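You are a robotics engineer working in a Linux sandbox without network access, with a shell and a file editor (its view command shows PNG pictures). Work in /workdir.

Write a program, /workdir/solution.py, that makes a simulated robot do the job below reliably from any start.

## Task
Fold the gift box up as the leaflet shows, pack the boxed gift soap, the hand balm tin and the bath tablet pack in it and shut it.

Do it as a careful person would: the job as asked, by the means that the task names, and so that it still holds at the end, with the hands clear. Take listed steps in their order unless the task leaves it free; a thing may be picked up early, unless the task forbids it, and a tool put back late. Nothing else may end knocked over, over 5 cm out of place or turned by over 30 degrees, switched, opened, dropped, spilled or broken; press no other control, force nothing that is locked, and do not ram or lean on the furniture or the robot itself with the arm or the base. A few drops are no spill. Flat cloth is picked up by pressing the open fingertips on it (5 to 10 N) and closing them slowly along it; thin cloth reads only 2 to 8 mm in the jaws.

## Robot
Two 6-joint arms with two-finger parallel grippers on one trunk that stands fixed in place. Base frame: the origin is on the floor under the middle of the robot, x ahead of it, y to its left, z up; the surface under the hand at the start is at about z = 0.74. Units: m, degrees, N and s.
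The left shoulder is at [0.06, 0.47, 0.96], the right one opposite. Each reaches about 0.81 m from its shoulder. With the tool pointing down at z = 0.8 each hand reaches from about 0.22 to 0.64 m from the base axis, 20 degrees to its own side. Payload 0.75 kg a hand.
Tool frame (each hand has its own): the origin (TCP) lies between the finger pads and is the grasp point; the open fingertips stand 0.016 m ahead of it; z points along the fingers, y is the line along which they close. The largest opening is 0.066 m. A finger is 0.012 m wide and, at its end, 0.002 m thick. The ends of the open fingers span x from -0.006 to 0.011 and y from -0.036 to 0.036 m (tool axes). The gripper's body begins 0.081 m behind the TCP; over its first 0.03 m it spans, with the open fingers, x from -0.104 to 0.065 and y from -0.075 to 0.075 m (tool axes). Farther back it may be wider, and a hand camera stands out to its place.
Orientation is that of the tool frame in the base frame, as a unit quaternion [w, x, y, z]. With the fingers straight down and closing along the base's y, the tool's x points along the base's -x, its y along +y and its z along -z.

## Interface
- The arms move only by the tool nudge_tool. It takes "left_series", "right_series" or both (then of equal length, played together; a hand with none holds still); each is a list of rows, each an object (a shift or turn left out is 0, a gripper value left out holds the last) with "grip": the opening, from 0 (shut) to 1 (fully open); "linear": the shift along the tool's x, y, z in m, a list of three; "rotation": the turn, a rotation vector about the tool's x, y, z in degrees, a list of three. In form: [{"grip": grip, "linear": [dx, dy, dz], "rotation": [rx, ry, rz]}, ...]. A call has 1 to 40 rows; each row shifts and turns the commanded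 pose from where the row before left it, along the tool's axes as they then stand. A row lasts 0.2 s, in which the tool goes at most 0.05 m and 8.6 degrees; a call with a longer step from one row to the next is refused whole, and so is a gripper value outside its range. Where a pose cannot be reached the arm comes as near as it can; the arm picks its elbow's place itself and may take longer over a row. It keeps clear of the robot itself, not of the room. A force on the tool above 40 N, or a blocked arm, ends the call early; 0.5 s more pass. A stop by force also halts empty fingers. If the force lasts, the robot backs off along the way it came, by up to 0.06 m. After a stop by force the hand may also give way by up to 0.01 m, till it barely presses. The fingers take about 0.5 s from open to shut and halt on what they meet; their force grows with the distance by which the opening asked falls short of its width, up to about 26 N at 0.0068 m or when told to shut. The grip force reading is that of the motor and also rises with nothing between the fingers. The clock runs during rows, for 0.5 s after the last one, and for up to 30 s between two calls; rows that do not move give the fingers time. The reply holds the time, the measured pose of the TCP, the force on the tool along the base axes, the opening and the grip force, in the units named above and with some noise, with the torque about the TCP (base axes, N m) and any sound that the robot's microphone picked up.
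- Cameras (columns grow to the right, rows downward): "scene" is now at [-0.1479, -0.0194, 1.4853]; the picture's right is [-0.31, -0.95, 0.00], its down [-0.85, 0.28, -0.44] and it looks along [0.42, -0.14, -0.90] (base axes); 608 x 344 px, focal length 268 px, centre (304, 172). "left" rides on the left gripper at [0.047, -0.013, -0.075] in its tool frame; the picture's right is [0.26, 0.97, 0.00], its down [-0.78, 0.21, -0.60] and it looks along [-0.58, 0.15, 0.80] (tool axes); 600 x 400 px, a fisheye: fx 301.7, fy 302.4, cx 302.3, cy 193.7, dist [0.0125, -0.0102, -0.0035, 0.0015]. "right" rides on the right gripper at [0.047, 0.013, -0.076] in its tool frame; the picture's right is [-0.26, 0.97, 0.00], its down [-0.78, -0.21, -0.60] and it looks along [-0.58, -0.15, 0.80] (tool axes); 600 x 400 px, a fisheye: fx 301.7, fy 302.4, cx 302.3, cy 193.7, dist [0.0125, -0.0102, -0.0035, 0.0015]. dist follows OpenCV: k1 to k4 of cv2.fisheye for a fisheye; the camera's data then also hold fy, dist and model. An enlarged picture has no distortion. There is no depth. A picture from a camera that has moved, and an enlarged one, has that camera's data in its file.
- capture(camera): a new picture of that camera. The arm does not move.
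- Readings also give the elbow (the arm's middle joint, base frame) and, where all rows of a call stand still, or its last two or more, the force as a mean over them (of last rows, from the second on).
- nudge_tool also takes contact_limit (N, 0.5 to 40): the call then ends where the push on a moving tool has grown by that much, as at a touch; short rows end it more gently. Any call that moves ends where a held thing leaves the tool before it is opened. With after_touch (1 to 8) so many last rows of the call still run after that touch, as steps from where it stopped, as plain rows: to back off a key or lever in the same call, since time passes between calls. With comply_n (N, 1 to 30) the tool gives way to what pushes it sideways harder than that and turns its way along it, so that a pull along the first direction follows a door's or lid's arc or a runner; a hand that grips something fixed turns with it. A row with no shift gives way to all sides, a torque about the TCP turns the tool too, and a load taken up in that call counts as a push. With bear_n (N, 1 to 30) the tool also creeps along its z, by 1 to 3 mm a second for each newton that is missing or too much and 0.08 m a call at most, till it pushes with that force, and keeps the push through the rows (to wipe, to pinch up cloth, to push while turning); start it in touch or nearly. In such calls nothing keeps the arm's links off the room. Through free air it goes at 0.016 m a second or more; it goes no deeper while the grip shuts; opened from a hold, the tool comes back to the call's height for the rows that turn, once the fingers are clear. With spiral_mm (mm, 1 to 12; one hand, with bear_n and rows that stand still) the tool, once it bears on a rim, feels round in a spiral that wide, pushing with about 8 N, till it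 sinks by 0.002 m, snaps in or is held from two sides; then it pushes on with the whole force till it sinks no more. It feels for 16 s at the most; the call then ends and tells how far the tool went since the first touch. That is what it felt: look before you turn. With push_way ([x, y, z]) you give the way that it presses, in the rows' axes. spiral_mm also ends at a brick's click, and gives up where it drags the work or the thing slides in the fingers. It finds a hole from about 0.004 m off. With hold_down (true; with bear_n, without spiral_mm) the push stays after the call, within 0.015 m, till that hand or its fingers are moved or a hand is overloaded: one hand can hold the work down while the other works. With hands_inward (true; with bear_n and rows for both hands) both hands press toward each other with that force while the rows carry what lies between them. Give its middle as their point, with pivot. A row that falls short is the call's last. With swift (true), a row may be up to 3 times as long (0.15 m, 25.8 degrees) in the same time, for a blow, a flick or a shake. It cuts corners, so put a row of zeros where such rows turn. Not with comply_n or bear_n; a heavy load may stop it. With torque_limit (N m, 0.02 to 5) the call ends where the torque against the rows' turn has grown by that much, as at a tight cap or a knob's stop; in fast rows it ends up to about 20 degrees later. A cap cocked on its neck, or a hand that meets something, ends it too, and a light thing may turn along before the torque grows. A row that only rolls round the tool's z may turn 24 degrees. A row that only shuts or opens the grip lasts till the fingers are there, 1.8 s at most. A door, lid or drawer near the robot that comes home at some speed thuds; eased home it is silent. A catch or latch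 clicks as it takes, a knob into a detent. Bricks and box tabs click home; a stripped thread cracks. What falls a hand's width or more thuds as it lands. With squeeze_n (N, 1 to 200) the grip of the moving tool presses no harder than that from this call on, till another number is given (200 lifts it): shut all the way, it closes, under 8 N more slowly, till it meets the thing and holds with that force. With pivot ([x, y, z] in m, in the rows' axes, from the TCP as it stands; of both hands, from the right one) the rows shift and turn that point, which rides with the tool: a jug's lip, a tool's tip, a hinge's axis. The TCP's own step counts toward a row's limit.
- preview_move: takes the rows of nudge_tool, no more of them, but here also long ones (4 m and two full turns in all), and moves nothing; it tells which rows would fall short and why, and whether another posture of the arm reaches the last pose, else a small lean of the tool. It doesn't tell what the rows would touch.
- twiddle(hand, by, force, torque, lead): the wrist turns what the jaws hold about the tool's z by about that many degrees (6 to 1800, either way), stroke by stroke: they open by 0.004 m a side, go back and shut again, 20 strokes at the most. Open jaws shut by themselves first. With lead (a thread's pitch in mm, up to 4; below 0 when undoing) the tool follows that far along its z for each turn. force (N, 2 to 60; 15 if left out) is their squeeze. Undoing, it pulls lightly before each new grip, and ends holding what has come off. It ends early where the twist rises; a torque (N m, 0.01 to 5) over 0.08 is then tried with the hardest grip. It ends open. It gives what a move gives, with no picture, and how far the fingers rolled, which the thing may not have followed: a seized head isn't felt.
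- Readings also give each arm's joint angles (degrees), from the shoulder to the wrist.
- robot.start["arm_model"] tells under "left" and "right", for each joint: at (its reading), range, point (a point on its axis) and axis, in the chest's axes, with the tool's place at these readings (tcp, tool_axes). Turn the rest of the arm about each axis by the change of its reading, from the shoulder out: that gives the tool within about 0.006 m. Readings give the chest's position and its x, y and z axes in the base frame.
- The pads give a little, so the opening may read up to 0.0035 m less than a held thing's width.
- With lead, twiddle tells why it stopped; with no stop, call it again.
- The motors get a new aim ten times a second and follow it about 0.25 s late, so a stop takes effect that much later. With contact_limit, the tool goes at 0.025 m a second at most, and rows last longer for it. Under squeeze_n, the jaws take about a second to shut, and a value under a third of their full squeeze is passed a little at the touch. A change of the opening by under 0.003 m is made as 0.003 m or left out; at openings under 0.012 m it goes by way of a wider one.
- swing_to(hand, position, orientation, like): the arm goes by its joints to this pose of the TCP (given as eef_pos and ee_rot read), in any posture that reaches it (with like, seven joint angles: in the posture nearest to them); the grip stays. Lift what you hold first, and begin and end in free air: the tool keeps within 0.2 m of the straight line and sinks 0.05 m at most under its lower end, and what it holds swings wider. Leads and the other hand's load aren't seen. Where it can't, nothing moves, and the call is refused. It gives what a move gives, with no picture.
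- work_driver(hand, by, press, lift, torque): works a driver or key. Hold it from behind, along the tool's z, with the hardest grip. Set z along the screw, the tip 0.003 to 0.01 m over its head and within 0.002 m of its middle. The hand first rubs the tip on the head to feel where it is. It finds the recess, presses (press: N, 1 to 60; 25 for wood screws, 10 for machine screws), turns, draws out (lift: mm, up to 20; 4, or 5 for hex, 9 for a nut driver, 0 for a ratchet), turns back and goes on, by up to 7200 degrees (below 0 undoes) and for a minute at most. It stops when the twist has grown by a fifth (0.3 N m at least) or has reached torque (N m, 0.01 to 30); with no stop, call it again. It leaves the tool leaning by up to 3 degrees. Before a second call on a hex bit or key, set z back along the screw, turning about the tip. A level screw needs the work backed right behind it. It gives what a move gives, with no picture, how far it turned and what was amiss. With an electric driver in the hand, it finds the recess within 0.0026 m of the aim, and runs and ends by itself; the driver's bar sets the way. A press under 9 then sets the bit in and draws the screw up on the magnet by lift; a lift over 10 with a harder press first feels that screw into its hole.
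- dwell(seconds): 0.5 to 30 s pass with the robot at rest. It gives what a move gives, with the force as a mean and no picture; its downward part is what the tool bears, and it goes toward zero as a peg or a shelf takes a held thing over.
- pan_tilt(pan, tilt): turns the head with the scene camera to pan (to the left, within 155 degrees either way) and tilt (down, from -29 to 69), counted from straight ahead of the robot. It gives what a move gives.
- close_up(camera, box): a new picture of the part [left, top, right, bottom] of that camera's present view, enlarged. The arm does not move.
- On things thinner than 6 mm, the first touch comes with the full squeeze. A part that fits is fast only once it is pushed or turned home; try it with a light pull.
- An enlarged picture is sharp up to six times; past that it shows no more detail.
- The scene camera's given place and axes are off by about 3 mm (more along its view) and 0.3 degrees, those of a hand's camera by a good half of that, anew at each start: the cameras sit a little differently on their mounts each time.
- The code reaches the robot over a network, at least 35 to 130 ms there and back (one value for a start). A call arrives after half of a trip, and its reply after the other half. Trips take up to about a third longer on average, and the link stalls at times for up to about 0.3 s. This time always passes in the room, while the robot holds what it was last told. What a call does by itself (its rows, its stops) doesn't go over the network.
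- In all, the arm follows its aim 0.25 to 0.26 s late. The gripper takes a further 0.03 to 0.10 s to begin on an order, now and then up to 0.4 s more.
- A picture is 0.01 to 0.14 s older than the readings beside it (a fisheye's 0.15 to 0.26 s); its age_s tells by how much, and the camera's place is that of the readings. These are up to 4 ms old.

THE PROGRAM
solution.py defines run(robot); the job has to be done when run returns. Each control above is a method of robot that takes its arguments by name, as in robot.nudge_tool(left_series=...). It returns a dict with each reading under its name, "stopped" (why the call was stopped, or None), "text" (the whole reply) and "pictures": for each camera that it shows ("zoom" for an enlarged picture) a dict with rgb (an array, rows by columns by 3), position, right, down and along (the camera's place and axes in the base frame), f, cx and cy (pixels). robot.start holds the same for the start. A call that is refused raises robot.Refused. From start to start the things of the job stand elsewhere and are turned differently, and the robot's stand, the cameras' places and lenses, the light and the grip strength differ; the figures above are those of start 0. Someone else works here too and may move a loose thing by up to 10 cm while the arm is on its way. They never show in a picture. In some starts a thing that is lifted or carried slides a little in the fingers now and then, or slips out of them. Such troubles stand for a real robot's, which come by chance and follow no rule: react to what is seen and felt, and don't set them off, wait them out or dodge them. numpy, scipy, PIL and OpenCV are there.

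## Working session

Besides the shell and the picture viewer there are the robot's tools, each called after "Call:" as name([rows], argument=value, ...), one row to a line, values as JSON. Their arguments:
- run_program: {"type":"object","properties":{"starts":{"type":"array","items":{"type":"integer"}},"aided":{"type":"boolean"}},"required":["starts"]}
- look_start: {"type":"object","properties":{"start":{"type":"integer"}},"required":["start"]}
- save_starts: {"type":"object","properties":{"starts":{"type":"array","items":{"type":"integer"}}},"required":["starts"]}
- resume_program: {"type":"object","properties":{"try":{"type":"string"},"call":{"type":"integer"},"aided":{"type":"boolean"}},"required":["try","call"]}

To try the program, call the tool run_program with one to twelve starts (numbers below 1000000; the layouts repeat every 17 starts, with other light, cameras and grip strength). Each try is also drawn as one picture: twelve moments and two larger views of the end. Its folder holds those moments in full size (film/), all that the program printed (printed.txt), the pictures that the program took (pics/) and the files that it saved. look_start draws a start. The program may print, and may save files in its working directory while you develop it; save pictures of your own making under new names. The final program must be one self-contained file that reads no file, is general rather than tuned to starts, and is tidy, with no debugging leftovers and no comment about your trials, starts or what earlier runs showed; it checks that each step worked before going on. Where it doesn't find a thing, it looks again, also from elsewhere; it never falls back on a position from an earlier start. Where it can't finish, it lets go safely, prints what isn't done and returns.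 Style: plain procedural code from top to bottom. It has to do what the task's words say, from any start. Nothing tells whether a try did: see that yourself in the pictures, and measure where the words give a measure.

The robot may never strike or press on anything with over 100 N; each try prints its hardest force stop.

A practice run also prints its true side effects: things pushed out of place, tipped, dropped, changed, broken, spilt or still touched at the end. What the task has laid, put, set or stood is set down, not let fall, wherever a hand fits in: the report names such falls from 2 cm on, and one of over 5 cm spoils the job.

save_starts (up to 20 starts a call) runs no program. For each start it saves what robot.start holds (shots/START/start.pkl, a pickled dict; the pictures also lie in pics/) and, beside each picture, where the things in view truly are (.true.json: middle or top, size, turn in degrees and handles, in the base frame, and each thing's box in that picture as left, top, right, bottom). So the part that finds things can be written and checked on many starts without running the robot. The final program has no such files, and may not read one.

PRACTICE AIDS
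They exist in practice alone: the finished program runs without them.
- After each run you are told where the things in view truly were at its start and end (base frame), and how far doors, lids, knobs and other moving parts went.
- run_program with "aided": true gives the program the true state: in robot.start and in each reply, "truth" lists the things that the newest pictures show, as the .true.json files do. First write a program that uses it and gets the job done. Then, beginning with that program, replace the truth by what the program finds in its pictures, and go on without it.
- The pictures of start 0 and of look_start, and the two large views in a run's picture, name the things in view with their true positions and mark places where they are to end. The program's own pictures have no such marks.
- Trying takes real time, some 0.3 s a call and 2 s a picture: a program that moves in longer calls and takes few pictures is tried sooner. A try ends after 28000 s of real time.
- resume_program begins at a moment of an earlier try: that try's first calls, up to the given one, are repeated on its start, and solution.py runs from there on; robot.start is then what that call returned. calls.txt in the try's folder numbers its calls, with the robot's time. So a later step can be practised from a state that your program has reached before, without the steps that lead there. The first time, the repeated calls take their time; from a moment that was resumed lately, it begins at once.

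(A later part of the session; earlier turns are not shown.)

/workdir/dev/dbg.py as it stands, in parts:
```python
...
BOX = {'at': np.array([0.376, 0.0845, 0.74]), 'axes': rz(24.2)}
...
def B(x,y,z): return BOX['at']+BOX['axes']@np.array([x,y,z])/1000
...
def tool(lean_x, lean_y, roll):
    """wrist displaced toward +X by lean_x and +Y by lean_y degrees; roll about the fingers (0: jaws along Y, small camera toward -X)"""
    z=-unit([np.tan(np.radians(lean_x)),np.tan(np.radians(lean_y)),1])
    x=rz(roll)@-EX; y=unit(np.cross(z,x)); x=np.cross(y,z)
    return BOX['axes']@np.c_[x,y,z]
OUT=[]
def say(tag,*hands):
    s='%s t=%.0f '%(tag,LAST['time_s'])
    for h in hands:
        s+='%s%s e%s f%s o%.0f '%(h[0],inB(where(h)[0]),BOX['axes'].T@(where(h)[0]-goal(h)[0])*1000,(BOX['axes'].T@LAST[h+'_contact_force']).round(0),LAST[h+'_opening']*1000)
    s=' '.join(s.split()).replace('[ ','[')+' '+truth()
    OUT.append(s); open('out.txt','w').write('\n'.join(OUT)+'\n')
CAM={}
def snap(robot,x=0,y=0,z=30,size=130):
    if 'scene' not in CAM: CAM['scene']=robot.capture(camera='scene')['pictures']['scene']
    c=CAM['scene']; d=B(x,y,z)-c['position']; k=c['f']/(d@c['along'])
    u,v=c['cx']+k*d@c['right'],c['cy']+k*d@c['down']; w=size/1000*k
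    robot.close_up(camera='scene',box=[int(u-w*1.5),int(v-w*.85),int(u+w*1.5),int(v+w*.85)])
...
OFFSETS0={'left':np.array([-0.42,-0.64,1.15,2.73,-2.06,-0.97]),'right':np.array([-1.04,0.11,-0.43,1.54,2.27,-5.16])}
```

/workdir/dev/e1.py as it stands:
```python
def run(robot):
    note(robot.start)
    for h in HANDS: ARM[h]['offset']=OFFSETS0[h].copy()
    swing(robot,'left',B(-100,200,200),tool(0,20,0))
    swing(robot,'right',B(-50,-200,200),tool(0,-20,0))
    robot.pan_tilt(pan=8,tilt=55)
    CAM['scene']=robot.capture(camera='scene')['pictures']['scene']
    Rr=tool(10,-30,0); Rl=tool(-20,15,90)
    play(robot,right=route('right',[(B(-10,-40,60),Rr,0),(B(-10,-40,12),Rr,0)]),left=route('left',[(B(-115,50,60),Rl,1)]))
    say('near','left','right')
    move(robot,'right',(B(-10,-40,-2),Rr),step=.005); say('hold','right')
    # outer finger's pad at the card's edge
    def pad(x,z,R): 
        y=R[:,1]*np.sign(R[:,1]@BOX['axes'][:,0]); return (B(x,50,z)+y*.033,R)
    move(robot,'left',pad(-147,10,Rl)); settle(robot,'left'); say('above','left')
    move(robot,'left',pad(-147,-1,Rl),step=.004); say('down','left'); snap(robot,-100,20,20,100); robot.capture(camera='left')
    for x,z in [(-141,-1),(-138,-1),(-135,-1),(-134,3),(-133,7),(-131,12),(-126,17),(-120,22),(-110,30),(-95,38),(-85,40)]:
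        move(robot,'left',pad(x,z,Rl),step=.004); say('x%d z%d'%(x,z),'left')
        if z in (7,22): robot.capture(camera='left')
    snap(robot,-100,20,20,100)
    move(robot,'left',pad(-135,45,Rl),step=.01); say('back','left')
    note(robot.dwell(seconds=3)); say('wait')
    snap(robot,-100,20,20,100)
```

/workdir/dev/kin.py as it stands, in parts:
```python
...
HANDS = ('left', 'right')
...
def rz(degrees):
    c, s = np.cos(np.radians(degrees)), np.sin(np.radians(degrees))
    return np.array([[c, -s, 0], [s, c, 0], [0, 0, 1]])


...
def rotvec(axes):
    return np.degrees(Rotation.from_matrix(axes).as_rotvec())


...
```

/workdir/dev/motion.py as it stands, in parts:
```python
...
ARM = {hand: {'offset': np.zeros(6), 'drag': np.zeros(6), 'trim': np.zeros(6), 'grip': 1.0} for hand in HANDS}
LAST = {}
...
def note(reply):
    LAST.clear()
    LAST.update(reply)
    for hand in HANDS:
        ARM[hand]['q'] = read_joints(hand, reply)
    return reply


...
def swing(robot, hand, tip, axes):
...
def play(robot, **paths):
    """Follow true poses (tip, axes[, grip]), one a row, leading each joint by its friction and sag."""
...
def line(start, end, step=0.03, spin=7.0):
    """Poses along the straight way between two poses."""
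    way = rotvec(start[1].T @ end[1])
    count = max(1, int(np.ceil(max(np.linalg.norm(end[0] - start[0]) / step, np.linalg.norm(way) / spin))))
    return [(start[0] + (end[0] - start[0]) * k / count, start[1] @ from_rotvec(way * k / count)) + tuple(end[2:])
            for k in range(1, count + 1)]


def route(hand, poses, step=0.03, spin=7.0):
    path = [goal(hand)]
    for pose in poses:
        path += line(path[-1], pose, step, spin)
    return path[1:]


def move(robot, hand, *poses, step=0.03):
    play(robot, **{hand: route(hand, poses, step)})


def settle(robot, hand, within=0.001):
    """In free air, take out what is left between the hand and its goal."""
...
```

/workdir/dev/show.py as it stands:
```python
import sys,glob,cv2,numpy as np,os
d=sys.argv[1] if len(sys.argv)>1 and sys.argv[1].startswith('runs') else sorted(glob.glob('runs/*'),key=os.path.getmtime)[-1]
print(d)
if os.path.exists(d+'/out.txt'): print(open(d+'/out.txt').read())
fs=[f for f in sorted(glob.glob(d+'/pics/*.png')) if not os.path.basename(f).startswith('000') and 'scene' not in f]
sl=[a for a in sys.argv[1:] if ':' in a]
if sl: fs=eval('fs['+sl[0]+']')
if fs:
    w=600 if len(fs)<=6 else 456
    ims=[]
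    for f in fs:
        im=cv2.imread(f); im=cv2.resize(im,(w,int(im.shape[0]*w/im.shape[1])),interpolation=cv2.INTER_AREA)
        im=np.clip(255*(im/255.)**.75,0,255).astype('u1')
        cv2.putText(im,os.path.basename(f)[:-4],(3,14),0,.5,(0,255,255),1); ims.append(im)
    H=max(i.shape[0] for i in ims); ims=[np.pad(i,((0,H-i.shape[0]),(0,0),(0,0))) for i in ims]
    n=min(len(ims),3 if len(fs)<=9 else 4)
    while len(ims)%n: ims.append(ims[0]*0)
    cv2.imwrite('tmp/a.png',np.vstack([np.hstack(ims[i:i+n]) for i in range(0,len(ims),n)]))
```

Call:
run_program(starts=[0], aided=true)

```text
start 0: the program crashed; ended at 5 s after 4 calls; force stops 0; side effects: none; picture: runs/009_start0/film.png
truly, at the start (base frame, m): gift box middle [0.376, 0.085, 0.741], turned 24.0 degrees; boxed gift soap middle [0.491, -0.199, 0.751], turned -79.0 degrees; gift box inside top [0.376, 0.086, 0.743], turned 24.0 degrees; hand balm tin middle [0.28, -0.199, 0.75], turned 32.0 degrees; bath tablet pack middle [0.378, -0.204, 0.75], turned 92.0 degrees; gift box left side middle [0.273, 0.038, 0.741], turned to -0.0 degrees (shut 90.0, open 0.0); gift box back wall middle [0.332, 0.183, 0.741], turned to -0.0 degrees (shut 90.0, open 0.0); gift box left back ear middle [0.229, 0.137, 0.741], turned to 0.0 degrees (shut 90.0, open 0.0); gift box front wall middle [0.421, -0.014, 0.741], turned to -0.0 degrees (shut 90.0, open 0.0); gift box left front ear middle [0.317, -0.06, 0.741], turned to -0.0 degrees (shut 90.0, open 0.0); gift box right side middle [0.48, 0.131, 0.741], turned to -0.0 degrees (shut 90.0, open 0.0); gift box wall top middle [0.433, -0.041, 0.741], turned to -0.0 degrees (shut 90.0, open 0.0); gift box right back ear middle [0.435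, 0.229, 0.741], turned to 0.0 degrees (shut 90.0, open 0.0); gift box inner wall middle [0.445, -0.068, 0.741], turned to -0.0 degrees (shut 90.0, open 0.0); gift box right front ear middle [0.523, 0.033, 0.741], turned to -0.0 degrees (shut 90.0, open 0.0); gift box lid middle [0.29, 0.277, 0.741], turned to 0.0 degrees (shut 90.0, open 0.0)
truly, at the end (base frame, m): gift box middle [0.376, 0.085, 0.741], turned 24.0 degrees; boxed gift soap middle [0.491, -0.199, 0.751], turned -79.0 degrees; gift box inside top [0.376, 0.086, 0.743], turned 24.0 degrees; hand balm tin middle [0.28, -0.199, 0.75], turned 32.0 degrees; bath tablet pack middle [0.378, -0.204, 0.75], turned 92.0 degrees; gift box left lid wing middle [0.195, 0.239, 0.741], turned to 0.0 degrees (shut 90.0, open 0.0); gift box inner wall middle [0.445, -0.068, 0.741], turned to -0.0 degrees (shut 90.0, open 0.0); gift box wall top middle [0.433, -0.041, 0.741], turned to -0.0 degrees (shut 90.0, open 0.0); gift box front wall middle [0.421, -0.014, 0.741], turned to -0.0 degrees (shut 90.0, open 0.0); gift box left back ear middle [0.229, 0.137, 0.741], turned to 0.0 degrees (shut 90.0, open 0.0); gift box lid middle [0.29, 0.277, 0.741], turned to 0.0 degrees (shut 90.0, open 0.0); gift box left front ear middle [0.317, -0.06, 0.741], turned to -0.0 degrees (shut 90.0, open 0.0); gift box back wall middle [0.332, 0.183, 0.741], turned to -0.0 degrees (shut 90.0, open 0.0); gift box lid flap middle [0.25, 0.367, 0.741], turned to 0.0 degrees (shut 90.0, open 0.0); gift box right front ear middle [0.523, 0.033, 0.741], turned to -0.0 degrees (shut 90.0, open 0.0); gift box right lid wing middle [0.382, 0.322, 0.741], turned to 0.0 degrees (shut 90.0, open 0.0)
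truly, parts that move: gift box left side turns from 90 (shut) to 0 (open) degrees: -0 at the start, -0 to -0 on the way, -0 at the end; gift box back wall turns from 90 (shut) to 0 (open) degrees: -0 at the start, -0 to -0 on the way, -0 at the end; gift box left back ear turns from 90 (shut) to 0 (open) degrees: 0 at the start, 0 to 0 on the way, 0 at the end; gift box front wall turns from 90 (shut) to 0 (open) degrees: -0 at the start, -0 to -0 on the way, -0 at the end; gift box left front ear turns from 90 (shut) to 0 (open) degrees: -0 at the start, -0 to -0 on the way, -0 at the end; gift box right side turns from 90 (shut) to 0 (open) degrees: -0 at the start, -0 to -0 on the way, -0 at the end; gift box wall top turns from 90 (shut) to 0 (open) degrees: -0 at the start, -0 to -0 on the way, -0 at the end; gift box right back ear turns from 90 (shut) to 0 (open) degrees: 0 at the start, 0 to 0 on the way, 0 at the end
Traceback (most recent call last):
  File "solution.py", line 275, in run
    play(robot,right=route('right',[(B(-10,-40,60),Rr,0),(B(-10,-40,12),Rr,0)]),left=route('left',[(B(-115,50,60),Rl,1)]))
    ~~~~^^^^^^^^^^^^^^^^^^^^^^^^^^^^^^^^^^^^^^^^^^^^^^^^^^^^^^^^^^^^^^^^^^^^^^^^^^^^^^^^^^^^^^^^^^^^^^^^^^^^^^^^^^^^^^^^^^
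  File "solution.py", line 180, in play
    q = joints_for(hand, step[0], step[1])
  File "solution.py", line 148, in joints_for
    raise Trouble('the %s hand cannot reach %s' % (hand, np.round(tip, 3)))
<run_path>.Trouble: the left hand cannot reach [0.2 0.1 0.8]
```

```bash
cd /workdir; python3 dev/show.py
```

```text
runs/009_start0
```

View /workdir/tmp/a.png

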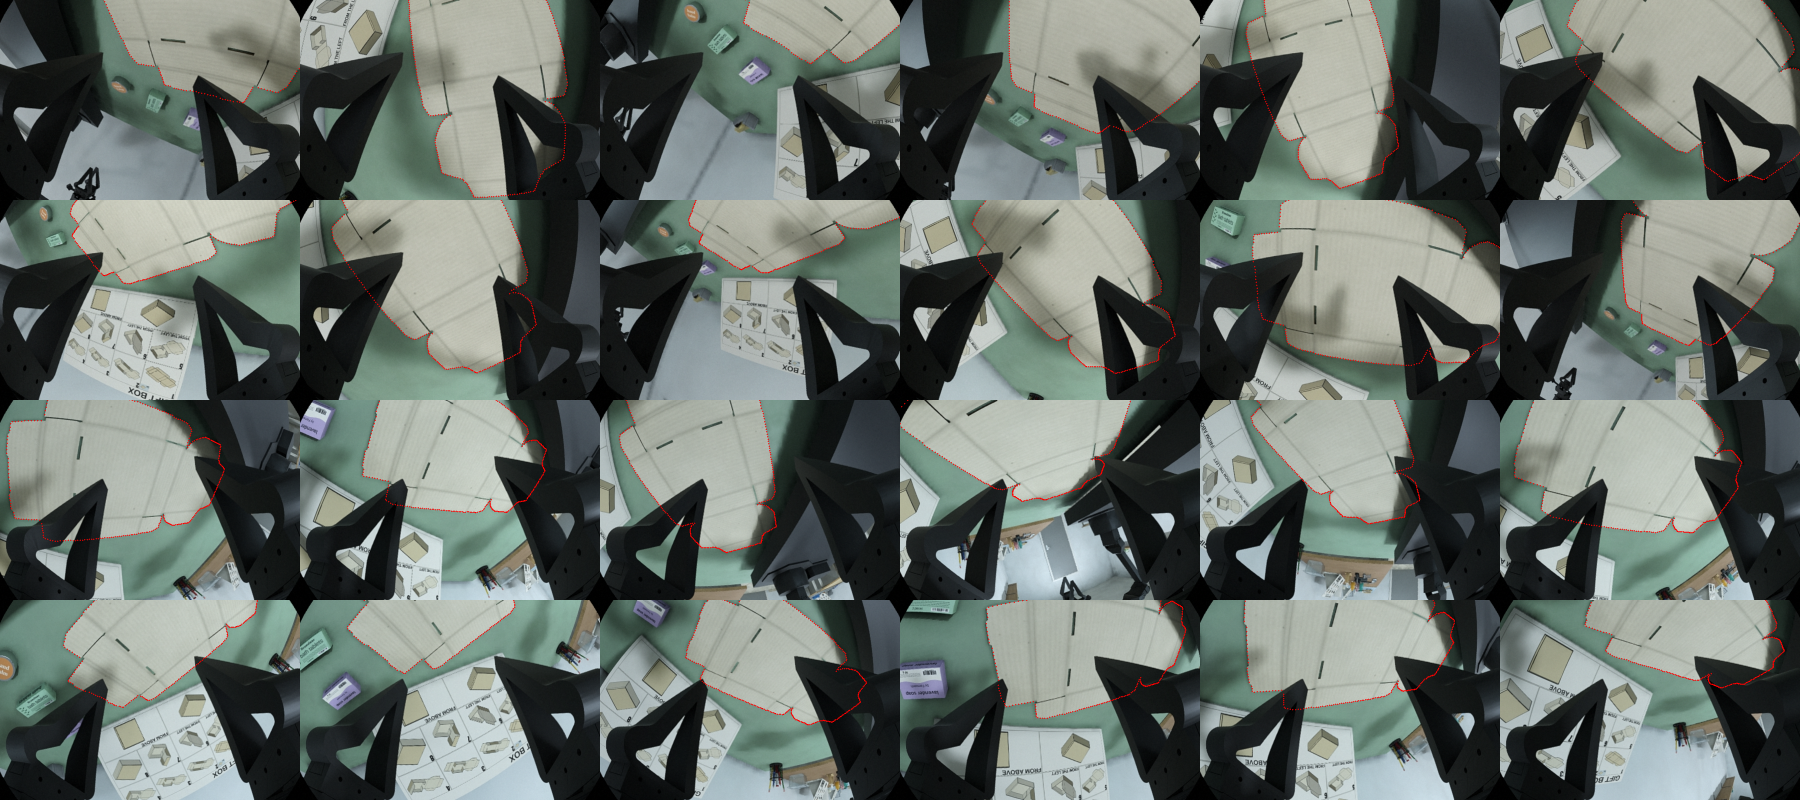

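```bash
cd /workdir; cat > dev/dry.py <<'E'
"""Runs solution.py against a stand-in that only integrates the rows (catches reach errors and typos)."""
import runpy,pickle,numpy as np,sys,os
g=runpy.run_path('solution.py'); os.chdir('tmp')
st=pickle.load(open('../shots/0/start.pkl','rb'))
class Fake:
    class Refused(Exception): pass
    def __init__(s): s.start=st; s.r=dict(st); s.n=0; s.pics=0
    def _set(s,h,p,R):
        q=g['inverse'](h,p+.016*R[:,2],R)
        if q is None: print('command out of reach',h,p); return
        s.__dict__['c'+h]=(p,R)
        q=q+g['sag'](h,q); q0=g['read_joints'](h,s.r); q=np.clip(q0,q-g['FRICTION'],q+g['FRICTION']); t,R=g['forward'](h,q)
        s.r[h+'_eef_pos']=(t-.016*R[:,2]).tolist(); s.r[h+'_ee_rot']=g['to_quat'](R)
    def _ret(s,dt): s.r['time_s']+=dt; s.n+=1; return dict(s.r)
    def swing_to(s,hand,position,orientation,like=None):
        s._set(hand,np.array(position),g['from_quat'](orientation)); return s._ret(1.6)
    def nudge_tool(s,**k):
        for h in ('left','right'):
            rows=k.get(h+'_series')
            if rows:
                n=len(rows); assert n<=40
                for w in rows:
                    p,R=s.__dict__['c'+h]
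                    assert np.linalg.norm(w.get('linear',0))<=.05 and np.linalg.norm(w.get('rotation',0))<=8.6
                    s._set(h,p+R@w.get('linear',[0,0,0]),R@g['from_rotvec'](w.get('rotation',[0,0,0])))
                    if 'grip' in w: s.r[h+'_opening']=w['grip']*.066
        return s._ret(.2*n+.6)
    def capture(s,camera): s.pics+=1; return s._ret(.1)
    def close_up(s,camera,box): s.pics+=1; r=s._ret(.1); r['pictures']={'zoom':st['pictures']['scene']}; return r
    def pan_tilt(s,**k): return s._ret(1)
    def dwell(s,seconds): return s._ret(seconds)
f=Fake(); g['run'](f); print('dry ok: calls',f.n,'pictures',f.pics,'time',round(f.r['time_s']))
E
sed -i 's/^if fs:$/if os.path.exists("tmp\/a.png"): os.remove("tmp\/a.png")\nif fs:/' dev/show.py
cat > mk <<'E'
#!/bin/bash
cd /workdir; cat dev/kin.py dev/motion.py dev/dbg.py dev/$1.py > solution.py; python3 dev/dry.py 2>&1 | tail -${2:-5}
E
chmod +x mk; sed -i 's/Rl=tool(-20,15,90)/Rl=tool(-20,25,-90)/; s/Rr=tool(10,-30,0)/Rr=tool(15,-35,0)/' dev/e1.py; ./mk e1
```

```text
  File "solution.py", line 180, in play
    q = joints_for(hand, step[0], step[1])
  File "solution.py", line 148, in joints_for
    raise Trouble('the %s hand cannot reach %s' % (hand, np.round(tip, 3)))
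<run_path>.Trouble: the right hand cannot reach [0.4 0.  0.8]
```

Call:
run_program(starts=[0], aided=true)

```text
start 0: the program crashed; ended at 5 s after 4 calls; force stops 0; side effects: none; picture: runs/010_start0/film.png
truly, at the start (base frame, m): gift box middle [0.376, 0.085, 0.741], turned 24.0 degrees; boxed gift soap middle [0.491, -0.199, 0.751], turned -79.0 degrees; gift box inside top [0.376, 0.086, 0.743], turned 24.0 degrees; hand balm tin middle [0.28, -0.199, 0.75], turned 32.0 degrees; bath tablet pack middle [0.378, -0.204, 0.75], turned 92.0 degrees; gift box left side middle [0.273, 0.038, 0.741], turned to -0.0 degrees (shut 90.0, open 0.0); gift box back wall middle [0.332, 0.183, 0.741], turned to -0.0 degrees (shut 90.0, open 0.0); gift box left back ear middle [0.229, 0.137, 0.741], turned to 0.0 degrees (shut 90.0, open 0.0); gift box front wall middle [0.421, -0.014, 0.741], turned to -0.0 degrees (shut 90.0, open 0.0); gift box left front ear middle [0.317, -0.06, 0.741], turned to -0.0 degrees (shut 90.0, open 0.0); gift box right side middle [0.48, 0.131, 0.741], turned to -0.0 degrees (shut 90.0, open 0.0); gift box wall top middle [0.433, -0.041, 0.741], turned to -0.0 degrees (shut 90.0, open 0.0); gift box right back ear middle [0.435, 0.229, 0.741], turned to 0.0 degrees (shut 90.0, open 0.0); gift box inner wall middle [0.445, -0.068, 0.741], turned to -0.0 degrees (shut 90.0, open 0.0); gift box right front ear middle [0.523, 0.033, 0.741], turned to -0.0 degrees (shut 90.0, open 0.0); gift box lid middle [0.29, 0.277, 0.741], turned to 0.0 degrees (shut 90.0, open 0.0)
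truly, at the end (base frame, m): gift box middle [0.376, 0.085, 0.741], turned 24.0 degrees; boxed gift soap middle [0.491, -0.199, 0.751], turned -79.0 degrees; gift box inside top [0.376, 0.086, 0.743], turned 24.0 degrees; hand balm tin middle [0.28, -0.199, 0.75], turned 32.0 degrees; bath tablet pack middle [0.378, -0.204, 0.75], turned 92.0 degrees; gift box left lid wing middle [0.195, 0.239, 0.741], turned to 0.0 degrees (shut 90.0, open 0.0); gift box inner wall middle [0.445, -0.068, 0.741], turned to -0.0 degrees (shut 90.0, open 0.0); gift box wall top middle [0.433, -0.041, 0.741], turned to -0.0 degrees (shut 90.0, open 0.0); gift box front wall middle [0.421, -0.014, 0.741], turned to -0.0 degrees (shut 90.0, open 0.0); gift box left back ear middle [0.229, 0.137, 0.741], turned to 0.0 degrees (shut 90.0, open 0.0); gift box lid middle [0.29, 0.277, 0.741], turned to 0.0 degrees (shut 90.0, open 0.0); gift box left front ear middle [0.317, -0.06, 0.741], turned to -0.0 degrees (shut 90.0, open 0.0); gift box back wall middle [0.332, 0.183, 0.741], turned to -0.0 degrees (shut 90.0, open 0.0); gift box lid flap middle [0.25, 0.367, 0.741], turned to 0.0 degrees (shut 90.0, open 0.0); gift box right front ear middle [0.523, 0.033, 0.741], turned to -0.0 degrees (shut 90.0, open 0.0); gift box right lid wing middle [0.382, 0.322, 0.741], turned to 0.0 degrees (shut 90.0, open 0.0)
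truly, parts that move: gift box left side turns from 90 (shut) to 0 (open) degrees: -0 at the start, -0 to -0 on the way, -0 at the end; gift box back wall turns from 90 (shut) to 0 (open) degrees: -0 at the start, -0 to -0 on the way, -0 at the end; gift box left back ear turns from 90 (shut) to 0 (open) degrees: 0 at the start, 0 to 0 on the way, 0 at the end; gift box front wall turns from 90 (shut) to 0 (open) degrees: -0 at the start, -0 to -0 on the way, -0 at the end; gift box left front ear turns from 90 (shut) to 0 (open) degrees: -0 at the start, -0 to -0 on the way, -0 at the end; gift box right side turns from 90 (shut) to 0 (open) degrees: -0 at the start, -0 to -0 on the way, -0 at the end; gift box wall top turns from 90 (shut) to 0 (open) degrees: -0 at the start, -0 to -0 on the way, -0 at the end; gift box right back ear turns from 90 (shut) to 0 (open) degrees: 0 at the start, 0 to 0 on the way, 0 at the end
Traceback (most recent call last):
  File "solution.py", line 275, in run
    play(robot,right=route('right',[(B(-10,-40,60),Rr,0),(B(-10,-40,12),Rr,0)]),left=route('left',[(B(-115,50,60),Rl,1)]))
    ~~~~^^^^^^^^^^^^^^^^^^^^^^^^^^^^^^^^^^^^^^^^^^^^^^^^^^^^^^^^^^^^^^^^^^^^^^^^^^^^^^^^^^^^^^^^^^^^^^^^^^^^^^^^^^^^^^^^^^
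  File "solution.py", line 180, in play
    q = joints_for(hand, step[0], step[1])
  File "solution.py", line 148, in joints_for
    raise Trouble('the %s hand cannot reach %s' % (hand, np.round(tip, 3)))
<run_path>.Trouble: the right hand cannot reach [0.4 0.  0.8]
```

```bash
cd /workdir; python3 dev/show.py
```

```text
runs/010_start0
```

View /workdir/tmp/a.png

```text
The path /workdir/tmp/a.png does not exist. Please provide a valid path.
```

```bash
cd /workdir; cat >> dev/dbg.py <<'E'
def box_from_truth():
    T={t['name']:t for t in LAST.get('truth',[])}
    if 'gift box' not in T: return
    b=T['gift box']; yaw=b['yaw']
    for a,c in (('gift box lid','gift box wall top'),('gift box back wall','gift box front wall')):
        if a in T and c in T and abs(T['gift box front wall']['now'])<2:
            d=np.array(T[a]['pivot'])-T[c]['pivot']; yaw=np.degrees(np.arctan2(-d[0],d[1])); break
    BOX['at']=np.r_[b['centre'][:2],.74]; BOX['axes']=rz(yaw)
E
cat > dev/e1.py <<'E'
def run(robot):
    note(robot.start)
    for h in HANDS: ARM[h]['offset']=OFFSETS0[h].copy()
    swing(robot,'left',B(-100,200,200),tool(0,20,0))
    swing(robot,'right',B(-100,-250,200),tool(0,0,0))
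    robot.pan_tilt(pan=8,tilt=55)
    CAM['scene']=robot.capture(camera='scene')['pictures']['scene']
    move(robot,'left',(B(0,20,15),tool(0,0,0),1))
    move(robot,'left',(B(0,20,-1),tool(0,0,0)),step=.005); say('press','left')
    BOX['at']=np.array([.35,.05,.74]); BOX['axes']=rz(0)
    play(robot,left=route('left',[(B(0,20,-1),tool(0,0,0))],.005,2)); say('drag','left')
    move(robot,'left',(B(0,20,60),tool(0,0,0))); say('up','left')
    move(robot,'left',(B(-100,200,150),tool(0,20,-45)))
    note(robot.capture(camera='scene') and robot.dwell(seconds=.5))
    box_from_truth(); say('box %s'%BOX['axes'][:,0].round(3).tolist())
    Rr=tool(0,-35,0); Rl=tool(-20,25,-90)
    play(robot,right=route('right',[(B(-10,-40,60),Rr,0),(B(-10,-40,12),Rr,0)]),left=route('left',[(B(-115,50,60),Rl,1)]))
    say('near','left','right')
    move(robot,'right',(B(-10,-40,-2),Rr),step=.005); say('hold','right')
    def pad(x,z,R): 
        y=R[:,1]*np.sign(R[:,1]@BOX['axes'][:,0]); return (B(x,50,z+2)+y*.033,R)
    move(robot,'left',pad(-147,10,Rl)); settle(robot,'left'); say('above','left')
    move(robot,'left',pad(-147,-1,Rl),step=.004); say('down','left'); snap(robot,-100,20,20,100); robot.capture(camera='left')
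    for x,z in [(-141,-1),(-138,-1),(-135,-1),(-134,3),(-133,7),(-131,12),(-126,17),(-120,22),(-110,30),(-95,38),(-85,40)]:
        move(robot,'left',pad(x,z,Rl),step=.004); say('x%d z%d'%(x,z),'left')
        if z in (7,22): robot.capture(camera='left')
    snap(robot,-100,20,20,100)
    move(robot,'left',pad(-135,45,Rl),step=.01); say('back','left')
    note(robot.dwell(seconds=3)); say('wait')
    snap(robot,-100,20,20,100)
E
sed -i 's/^def box_from_truth():/def box_from_truth():/' dev/dbg.py; ./mk e1
```

```text
dry ok: calls 34 pictures 8 time 39
```

Call:
run_program(starts=[0], aided=true)

```text
start 0: the program ran to its end; ended at 43 s after 37 calls; force stops 0; side effects: none; picture: runs/011_start0/film.png
truly, at the start (base frame, m): gift box middle [0.376, 0.085, 0.741], turned 24.0 degrees; boxed gift soap middle [0.491, -0.199, 0.751], turned -79.0 degrees; gift box inside top [0.376, 0.086, 0.743], turned 24.0 degrees; hand balm tin middle [0.28, -0.199, 0.75], turned 32.0 degrees; bath tablet pack middle [0.378, -0.204, 0.75], turned 92.0 degrees; gift box left side middle [0.273, 0.038, 0.741], turned to -0.0 degrees (shut 90.0, open 0.0); gift box back wall middle [0.332, 0.183, 0.741], turned to -0.0 degrees (shut 90.0, open 0.0); gift box left back ear middle [0.229, 0.137, 0.741], turned to 0.0 degrees (shut 90.0, open 0.0); gift box front wall middle [0.421, -0.014, 0.741], turned to -0.0 degrees (shut 90.0, open 0.0); gift box left front ear middle [0.317, -0.06, 0.741], turned to -0.0 degrees (shut 90.0, open 0.0); gift box right side middle [0.48, 0.131, 0.741], turned to -0.0 degrees (shut 90.0, open 0.0); gift box wall top middle [0.433, -0.041, 0.741], turned to -0.0 degrees (shut 90.0, open 0.0); gift box right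 back ear middle [0.435, 0.229, 0.741], turned to 0.0 degrees (shut 90.0, open 0.0); gift box inner wall middle [0.445, -0.068, 0.741], turned to -0.0 degrees (shut 90.0, open 0.0); gift box right front ear middle [0.523, 0.033, 0.741], turned to -0.0 degrees (shut 90.0, open 0.0); gift box lid middle [0.29, 0.277, 0.741], turned to 0.0 degrees (shut 90.0, open 0.0)
truly, at the end (base frame, m): gift box middle [0.374, 0.065, 0.742], turned 23.0 degrees; boxed gift soap middle [0.491, -0.199, 0.751], turned -79.0 degrees; gift box inside top [0.374, 0.066, 0.743], turned 23.0 degrees; hand balm tin middle [0.28, -0.199, 0.75], turned 32.0 degrees; bath tablet pack middle [0.378, -0.204, 0.75], turned 92.0 degrees; gift box front wall middle [0.416, -0.035, 0.742], turned to 0.0 degrees (shut 90.0, open 0.0); gift box wall top middle [0.427, -0.063, 0.742], turned to -0.0 degrees (shut 90.0, open 0.0); gift box inner wall middle [0.438, -0.09, 0.742], turned to -0.0 degrees (shut 90.0, open 0.0); gift box left front ear middle [0.311, -0.078, 0.742], turned to 0.0 degrees (shut 90.0, open 0.0); gift box left back ear middle [0.229, 0.121, 0.742], turned to 0.0 degrees (shut 90.0, open 0.0); gift box left side middle [0.27, 0.021, 0.742], turned to 0.0 degrees (shut 90.0, open 0.0); gift box right front ear middle [0.52, 0.009, 0.742], turned to 0.0 degrees (shut 90.0, open 0.0); gift box back wall middle [0.333, 0.165, 0.742], turned to -0.0 degrees (shut 90.0, open 0.0); gift box right side middle [0.479, 0.108, 0.742], turned to 0.0 degrees (shut 90.0, open 0.0); gift box left lid wing middle [0.197, 0.224, 0.742], turned to 0.0 degrees (shut 90.0, open 0.0); gift box lid middle [0.293, 0.26, 0.741], turned to 0.0 degrees (shut 90.0, open 0.0)
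truly, parts that move: gift box left side turns from 90 (shut) to 0 (open) degrees: -0 at the start, -0 to -0 on the way, 0 at the end; gift box back wall turns from 90 (shut) to 0 (open) degrees: -0 at the start, -0 to -0 on the way, -0 at the end; gift box left back ear turns from 90 (shut) to 0 (open) degrees: 0 at the start, 0 to 0 on the way, 0 at the end; gift box front wall turns from 90 (shut) to 0 (open) degrees: -0 at the start, -0 to -0 on the way, 0 at the end; gift box left front ear turns from 90 (shut) to 0 (open) degrees: -0 at the start, -0 to -0 on the way, 0 at the end; gift box right side turns from 90 (shut) to 0 (open) degrees: -0 at the start, -0 to -0 on the way, 0 at the end; gift box wall top turns from 90 (shut) to 0 (open) degrees: -0 at the start, -0 to -0 on the way, -0 at the end; gift box right back ear turns from 90 (shut) to 0 (open) degrees: 0 at the start, 0 to 0 on the way, 0 at the end
```

```bash
cd /workdir; python3 dev/show.py
```

```text
runs/011_start0
press t=9 l[0.6 19.2 2.5] e[0.6 -0.8 3.5] f[-3. 9. 8.] o66 box=[0.376, 0.085, 0.741] 24.0 0
drag t=12 l[4.6 20.6 2.5] e[4.6 0.6 3.5] f[-4. 8. 3.] o66 box=[0.375, 0.065, 0.741] 23.0 0
up t=13 l[0.2 20.7 58.8] e[0.2 0.7 -1.2] f[1. 1. -4.] o66 box=[0.374, 0.065, 0.742] 23.0 0
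box [0.924, 0.382, 0.0] t=17 
near t=19 l[-108.1 61.3 69.4] e[6.9 11.3 9.4] f[1. 5. 3.] o66 r[-25.6 -83.8 92.2] e[-15.6 -43.8 80.2] f[-8. -4. 2.] o0 
hold t=20 r[-21.8 -81.6 82.9] e[-11.8 -41.6 84.9] f[1. 1. 2.] o0 
above t=24 l[-111.5 55.5 70.7] e[4.4 5.5 47.5] f[2. 7. 1.] o66 
down t=24 l[-111.7 54.8 70. ] e[4.3 4.8 57.7] f[1. 5. 4.] o66 
x-141 z-1 t=26 l[-106.4 55.8 68.6] e[3.6 5.8 56.3] f[-1. -3. -2.] o66 
x-138 z-1 t=27 l[-102.8 57. 67.9] e[4.2 7. 55.7] f[-3. -4. -1.] o66 
x-135 z-1 t=28 l[-100.3 57.3 67.6] e[3.7 7.3 55.3] f[-1. -5. -3.] o66 
x-134 z3 t=28 l[-98. 56.9 71.9] e[5. 6.9 55.6] f[-2. -6. -3.] o66 
x-133 z7 t=30 l[-96.7 57.2 76.4] e[5.3 7.2 56.1] f[-1. -6. -4.] o66 
x-131 z12 t=31 l[-94.5 57.2 80.6] e[5.5 7.2 55.4] f[-0. -6. -4.] o66 
x-126 z17 t=32 l[-89.4 58. 85. ] e[5.6 8. 54.7] f[-1. -5. -5.] o66 
x-120 z22 t=33 l[-83.4 59.3 88.8] e[5.6 9.3 53.6] f[-1. -3. -5.] o66 
x-110 z30 t=34 l[-72.9 60.2 95.8] e[6.1 10.2 52.5] f[-1. -2. -4.] o66 
x-95 z38 t=36 l[-57.9 60.8 101.9] e[6.1 10.8 50.7] f[-1. -1. -6.] o66 
x-85 z40 t=37 l[-47. 58.8 105.9] e[7. 8.8 52.7] f[-1. -1. -4.] o66 
back t=39 l[-96.4 55.1 114.5] e[7.6 5.1 56.2] f[1. -0. -4.] o66 
wait t=43 
```

View /workdir/tmp/a.png

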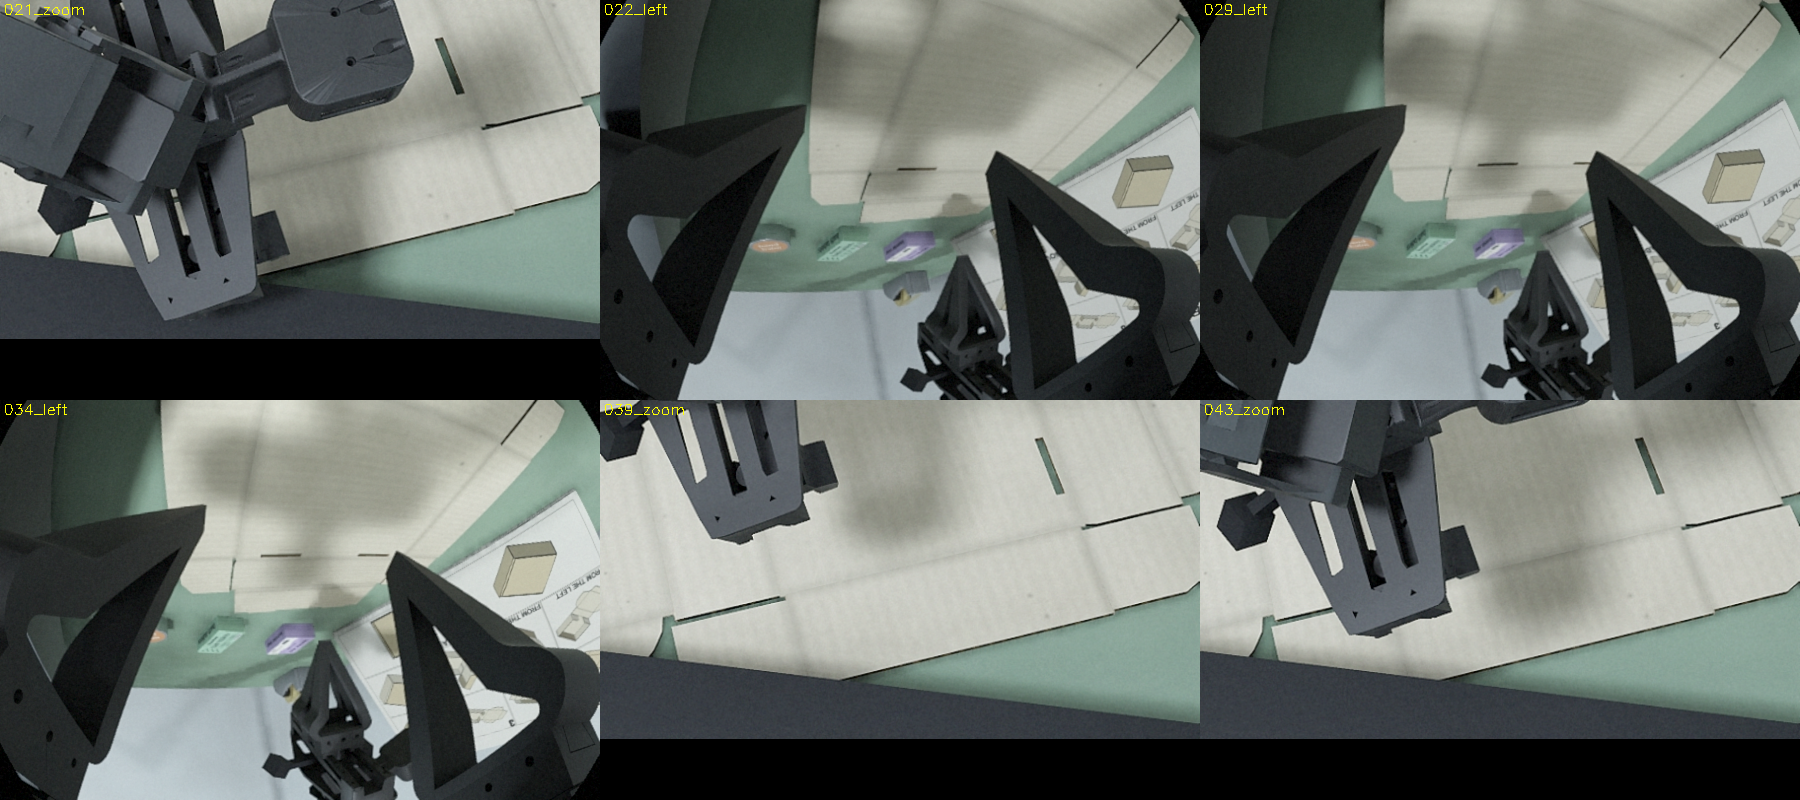

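```bash
cd /workdir; cat >> dev/dbg.py <<'E'
_note=note
STD=('time_s','left_','right_','chest','head pan','left joints allow','right joints allow')
def note(reply):
    extra=[l for l in reply['text'].split('\n') if l and not l.startswith(STD)]
    if extra: OUT.append('  !! '+' | '.join(extra)[:600]); open('out.txt','w').write('\n'.join(OUT)+'\n')
    return _note(reply)
E
cat > dev/e2.py <<'E'
def pv(robot,h,tip,R):
    tip0,R0=ARM[h]['command']
    sh=(tip-.016*R[:,2])-(tip0-.016*R0[:,2])
    r=robot.preview_move(**{h+'_series':[{'linear':(R0.T@sh).tolist(),'rotation':rotvec(R0.T@R).tolist()}]})
    return r['text'].replace('\n',' | ')[:330]
def run(robot):
    note(robot.start)
    BOX['at']=np.array([0,0,.74]); BOX['axes']=rz(0)
    swing(robot,'left',B(300,300,200),tool(0,0,0))
    swing(robot,'right',B(300,-300,200),tool(0,0,0))
    for x,lean,roll in ((240,0,0),(200,0,0),(240,-20,0),(260,0,-90),(230,0,-90),(260,-20,-90),(280,-40,0)):
        OUT.append('%s %s'%((x,lean,roll),pv(robot,'left',B(x,100,0),tool(lean,0,roll))))
    Rr=tool(-10,-35,0)
    move(robot,'right',(B(370,0,100),Rr,0),(B(370,0,12),Rr,0)); say('r','right')
    for y in (140,110,80,50,20):
        OUT.append('%s %s'%(y,pv(robot,'left',B(370,y,12),tool(0,25,0))))
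    move(robot,'left',(B(370,200,30),tool(0,25,0),0))
    for y in (140,110,80,50,20):
        move(robot,'left',(B(370,y,14),tool(0,25,0)));say('l','left','right')
    snap(robot,370,0,80,150)
E
./mk e2
```

```text
                                      ~~^^^^^^^^^^^^^^^^^^^^^^^^^^^^^^^^^^^^^^^^^^^
  File "solution.py", line 284, in pv
    r=robot.preview_move(**{h+'_series':[{'linear':(R0.T@sh).tolist(),'rotation':rotvec(R0.T@R).tolist()}]})
      ^^^^^^^^^^^^^^^^^^
AttributeError: 'Fake' object has no attribute 'preview_move'
```

Call:
run_program(starts=[9])

```text
start 9: the program ran to its end; ended at 15 s after 23 calls; force stops 0; side effects: none; picture: runs/012_start9/film.png
truly, at the start (base frame, m): gift box middle [0.376, 0.08, 0.741], turned 3.0 degrees; boxed gift soap middle [0.308, -0.243, 0.751], turned 0.0 degrees; gift box inside top [0.376, 0.082, 0.743], turned 3.0 degrees; hand balm tin middle [0.596, -0.162, 0.75], turned -147.0 degrees; bath tablet pack middle [0.437, -0.194, 0.75], turned 147.0 degrees; gift box inner wall middle [0.386, -0.087, 0.741], turned to -0.0 degrees (shut 90.0, open 0.0); gift box left side middle [0.263, 0.073, 0.741], turned to -0.0 degrees (shut 90.0, open 0.0); gift box left front ear middle [0.27, -0.034, 0.741], turned to -0.0 degrees (shut 90.0, open 0.0); gift box wall top middle [0.384, -0.058, 0.741], turned to -0.0 degrees (shut 90.0, open 0.0); gift box left back ear middle [0.257, 0.181, 0.741], turned to 0.0 degrees (shut 90.0, open 0.0); gift box front wall middle [0.383, -0.028, 0.741], turned to -0.0 degrees (shut 90.0, open 0.0); gift box back wall middle [0.37, 0.188, 0.741], turned to -0.0 degrees (shut 90.0, open 0.0); gift box right front ear middle [0.495, -0.021, 0.741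], turned to -0.0 degrees (shut 90.0, open 0.0); gift box right side middle [0.489, 0.087, 0.741], turned to -0.0 degrees (shut 90.0, open 0.0); gift box left lid wing middle [0.262, 0.288, 0.741], turned to 0.0 degrees (shut 90.0, open 0.0); gift box right back ear middle [0.483, 0.194, 0.741], turned to 0.0 degrees (shut 90.0, open 0.0)
truly, at the end (base frame, m): gift box middle [0.376, 0.08, 0.741], turned 3.0 degrees; boxed gift soap middle [0.308, -0.243, 0.751], turned 0.0 degrees; gift box inside top [0.376, 0.082, 0.743], turned 3.0 degrees; hand balm tin middle [0.596, -0.162, 0.75], turned -147.0 degrees; bath tablet pack middle [0.437, -0.194, 0.75], turned 147.0 degrees; gift box front wall middle [0.383, -0.028, 0.741], turned to -0.0 degrees (shut 90.0, open 0.0); gift box wall top middle [0.384, -0.058, 0.741], turned to -0.0 degrees (shut 90.0, open 0.0); gift box inner wall middle [0.386, -0.087, 0.741], turned to -0.0 degrees (shut 90.0, open 0.0); gift box left front ear middle [0.27, -0.034, 0.741], turned to -0.0 degrees (shut 90.0, open 0.0); gift box right side middle [0.489, 0.087, 0.741], turned to -0.0 degrees (shut 90.0, open 0.0); gift box right front ear middle [0.495, -0.021, 0.741], turned to -0.0 degrees (shut 90.0, open 0.0); gift box left side middle [0.263, 0.073, 0.741], turned to -0.0 degrees (shut 90.0, open 0.0); gift box back wall middle [0.37, 0.188, 0.741], turned to -0.0 degrees (shut 90.0, open 0.0); gift box right back ear middle [0.483, 0.194, 0.741], turned to 0.0 degrees (shut 90.0, open 0.0); gift box left back ear middle [0.257, 0.181, 0.741], turned to 0.0 degrees (shut 90.0, open 0.0); gift box lid middle [0.364, 0.291, 0.741], turned to 0.0 degrees (shut 90.0, open 0.0)
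truly, parts that move: gift box inner wall turns from 90 (shut) to 0 (open) degrees: -0 at the start, -0 to -0 on the way, -0 at the end; gift box left side turns from 90 (shut) to 0 (open) degrees: -0 at the start, -0 to -0 on the way, -0 at the end; gift box left front ear turns from 90 (shut) to 0 (open) degrees: -0 at the start, -0 to -0 on the way, -0 at the end; gift box wall top turns from 90 (shut) to 0 (open) degrees: -0 at the start, -0 to -0 on the way, -0 at the end; gift box left back ear turns from 90 (shut) to 0 (open) degrees: 0 at the start, 0 to 0 on the way, 0 at the end; gift box front wall turns from 90 (shut) to 0 (open) degrees: -0 at the start, -0 to -0 on the way, -0 at the end; gift box back wall turns from 90 (shut) to 0 (open) degrees: -0 at the start, -0 to -0 on the way, -0 at the end; gift box right front ear turns from 90 (shut) to 0 (open) degrees: -0 at the start, -0 to -0 on the way, -0 at the end
```

```bash
cd /workdir; python3 dev/show.py
```

```text
runs/012_start9
(240, 0, 0) left hand would fall short: row 1 (row 1: the arm would meet the robot's body; short by 0.003 m and 0.0 degrees; another posture of the arm reaches the last pose)
(200, 0, 0) left hand would fall short: row 1 (row 1: the arm would meet the robot's body; short by 0.018 m and 0.0 degrees; no clear posture reaches the last pose from here; it does with the tool turned by [0.0, 15.0, 0.0] degrees about the base axes)
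(240, -20, 0) left hand would fall short: row 1 (row 1: the arm would meet the robot's body; short by 0.046 m and 3.0 degrees; no clear posture reaches the last pose from here; it does with the tool turned by [0.0, 30.0, 0.0] degrees about the base axes)
(260, 0, -90) every row is in reach
(230, 0, -90) left hand would fall short: row 1 (row 1: the arm would meet the robot's body; short by 0.048 m and 14.0 degrees; no clear posture reaches the last pose from here; it does with the tool turned by [0.0, 15.0, 0.0] degrees about the base axes)
(260, -20, -90) left hand would fall short: row 1 (row 1: the arm would meet the robot's body; short by 0.048 m and 15.0 degrees; no clear posture reaches the last pose from here; it does with the tool turned by [0.0, 30.0, 0.0] degrees about the base axes)
(280, -40, 0) left hand would fall short: row 1 (row 1: the arm would meet the robot's body; short by 0.064 m and 8.0 degrees; no clear posture reaches the last pose from here; it does with the tool turned by [-16.0, 21.0, -14.0] degrees about the base axes)
r t=7 r[367.1 0.8 12.7] e[-2.9 0.8 0.7] f[-4. -5. 4.] o0 
140 every row is in reach
110 every row is in reach
80 every row is in reach
50 every row is in reach
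20 every row is in reach
l t=11 l[369.6 138. 15.2] e[-0.4 -2. 1.2] f[-5. 4. 3.] o0 r[367.4 1.3 12.8] e[-2.6 1.3 0.8] f[-4. -4. 4.] o0 
l t=12 l[368.2 108.5 14.2] e[-1.8 -1.5 0.2] f[-5. 4. 2.] o0 r[367.4 1.4 12.8] e[-2.6 1.4 0.8] f[-3. -4. 5.] o0 
l t=13 l[370.1 79.6 15.1] e[0.1 -0.4 1.1] f[-5. 6. 3.] o0 r[367.4 1.4 12.8] e[-2.6 1.4 0.8] f[-4. -5. 4.] o0 
l t=14 l[370.1 48.7 15.5] e[0.1 -1.3 1.5] f[-5. 6. 3.] o0 r[367.4 1.4 12.8] e[-2.6 1.4 0.8] f[-4. -5. 5.] o0 
l t=14 l[384.5 33.6 12.9] e[14.5 13.6 -1.1] f[-5. 16. 4.] o0 r[378.4 -7.1 10.3] e[8.4 -7.1 -1.7] f[-2. -10. 3.] o0 
```

```bash
cd /workdir; cat > tmp/top.py <<'E'
import cv2,json,numpy as np
ims=[]
s=.36
Y,X=np.meshgrid(np.arange(650,-500,-1/s)/1000,np.arange(850,150,-1/s)/1000)
for i in range(17):
    im=cv2.imread(f'shots/{i}/pics/000_scene.png'); c=json.load(open(f'shots/{i}/pics/000_scene.json'))
    W=np.stack([X,Y,0*X+0.74],-1)-c['position']
    u=c['cx']+c['f']*(W@c['right'])/(W@c['along']);v=c['cy']+c['f']*(W@c['down'])/(W@c['along'])
    o=cv2.remap(im,u.astype('f'),v.astype('f'),cv2.INTER_CUBIC)
    for x in range(200,900,100): cv2.line(o,(0,int((850-x)*s)),(2000,int((850-x)*s)),(0,0,255) if x==500 else (0,200,255),1)
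    for y in range(-400,700,200): cv2.line(o,(int((650-y)*s),0),(int((650-y)*s),2000),(0,0,255) if y==0 else (0,200,255),1)
    cv2.putText(o,str(i),(5,245),0,.7,(255,255,255),2); ims.append(np.pad(o,((0,3),(0,3),(0,0))))
    print(i,c['position'],c['f'])
while len(ims)%4: ims.append(ims[0]*0)
cv2.imwrite('tmp/a.png',np.vstack([np.hstack(ims[i:i+4]) for i in range(0,len(ims),4)]))
E
python3 tmp/top.py
```

```text
0 [-0.1479, -0.0194, 1.4853] 267.5
1 [-0.144, -0.0119, 1.4871] 259.9
2 [-0.1371, -0.0223, 1.4972] 212.4
3 [-0.1362, -0.004, 1.4942] 260.6
4 [-0.126, 0.004, 1.5088] 255.1
5 [-0.1327, 0.0228, 1.5031] 216.7
6 [-0.1368, 0.0034, 1.4935] 231.7
7 [-0.1363, 0.0028, 1.4939] 238.2
8 [-0.1328, -0.0194, 1.5017] 216.1
9 [-0.1363, -0.0309, 1.5024] 227.0
10 [-0.1444, 0.0193, 1.4885] 213.0
11 [-0.1357, 0.0209, 1.4983] 247.5
12 [-0.1492, -0.0269, 1.4867] 270.2
13 [-0.1386, 0.0103, 1.4923] 255.3
14 [-0.1461, -0.0106, 1.485] 258.2
15 [-0.1483, 0.0143, 1.4838] 218.7
16 [-0.1355, 0.0306, 1.5033] 205.7
```

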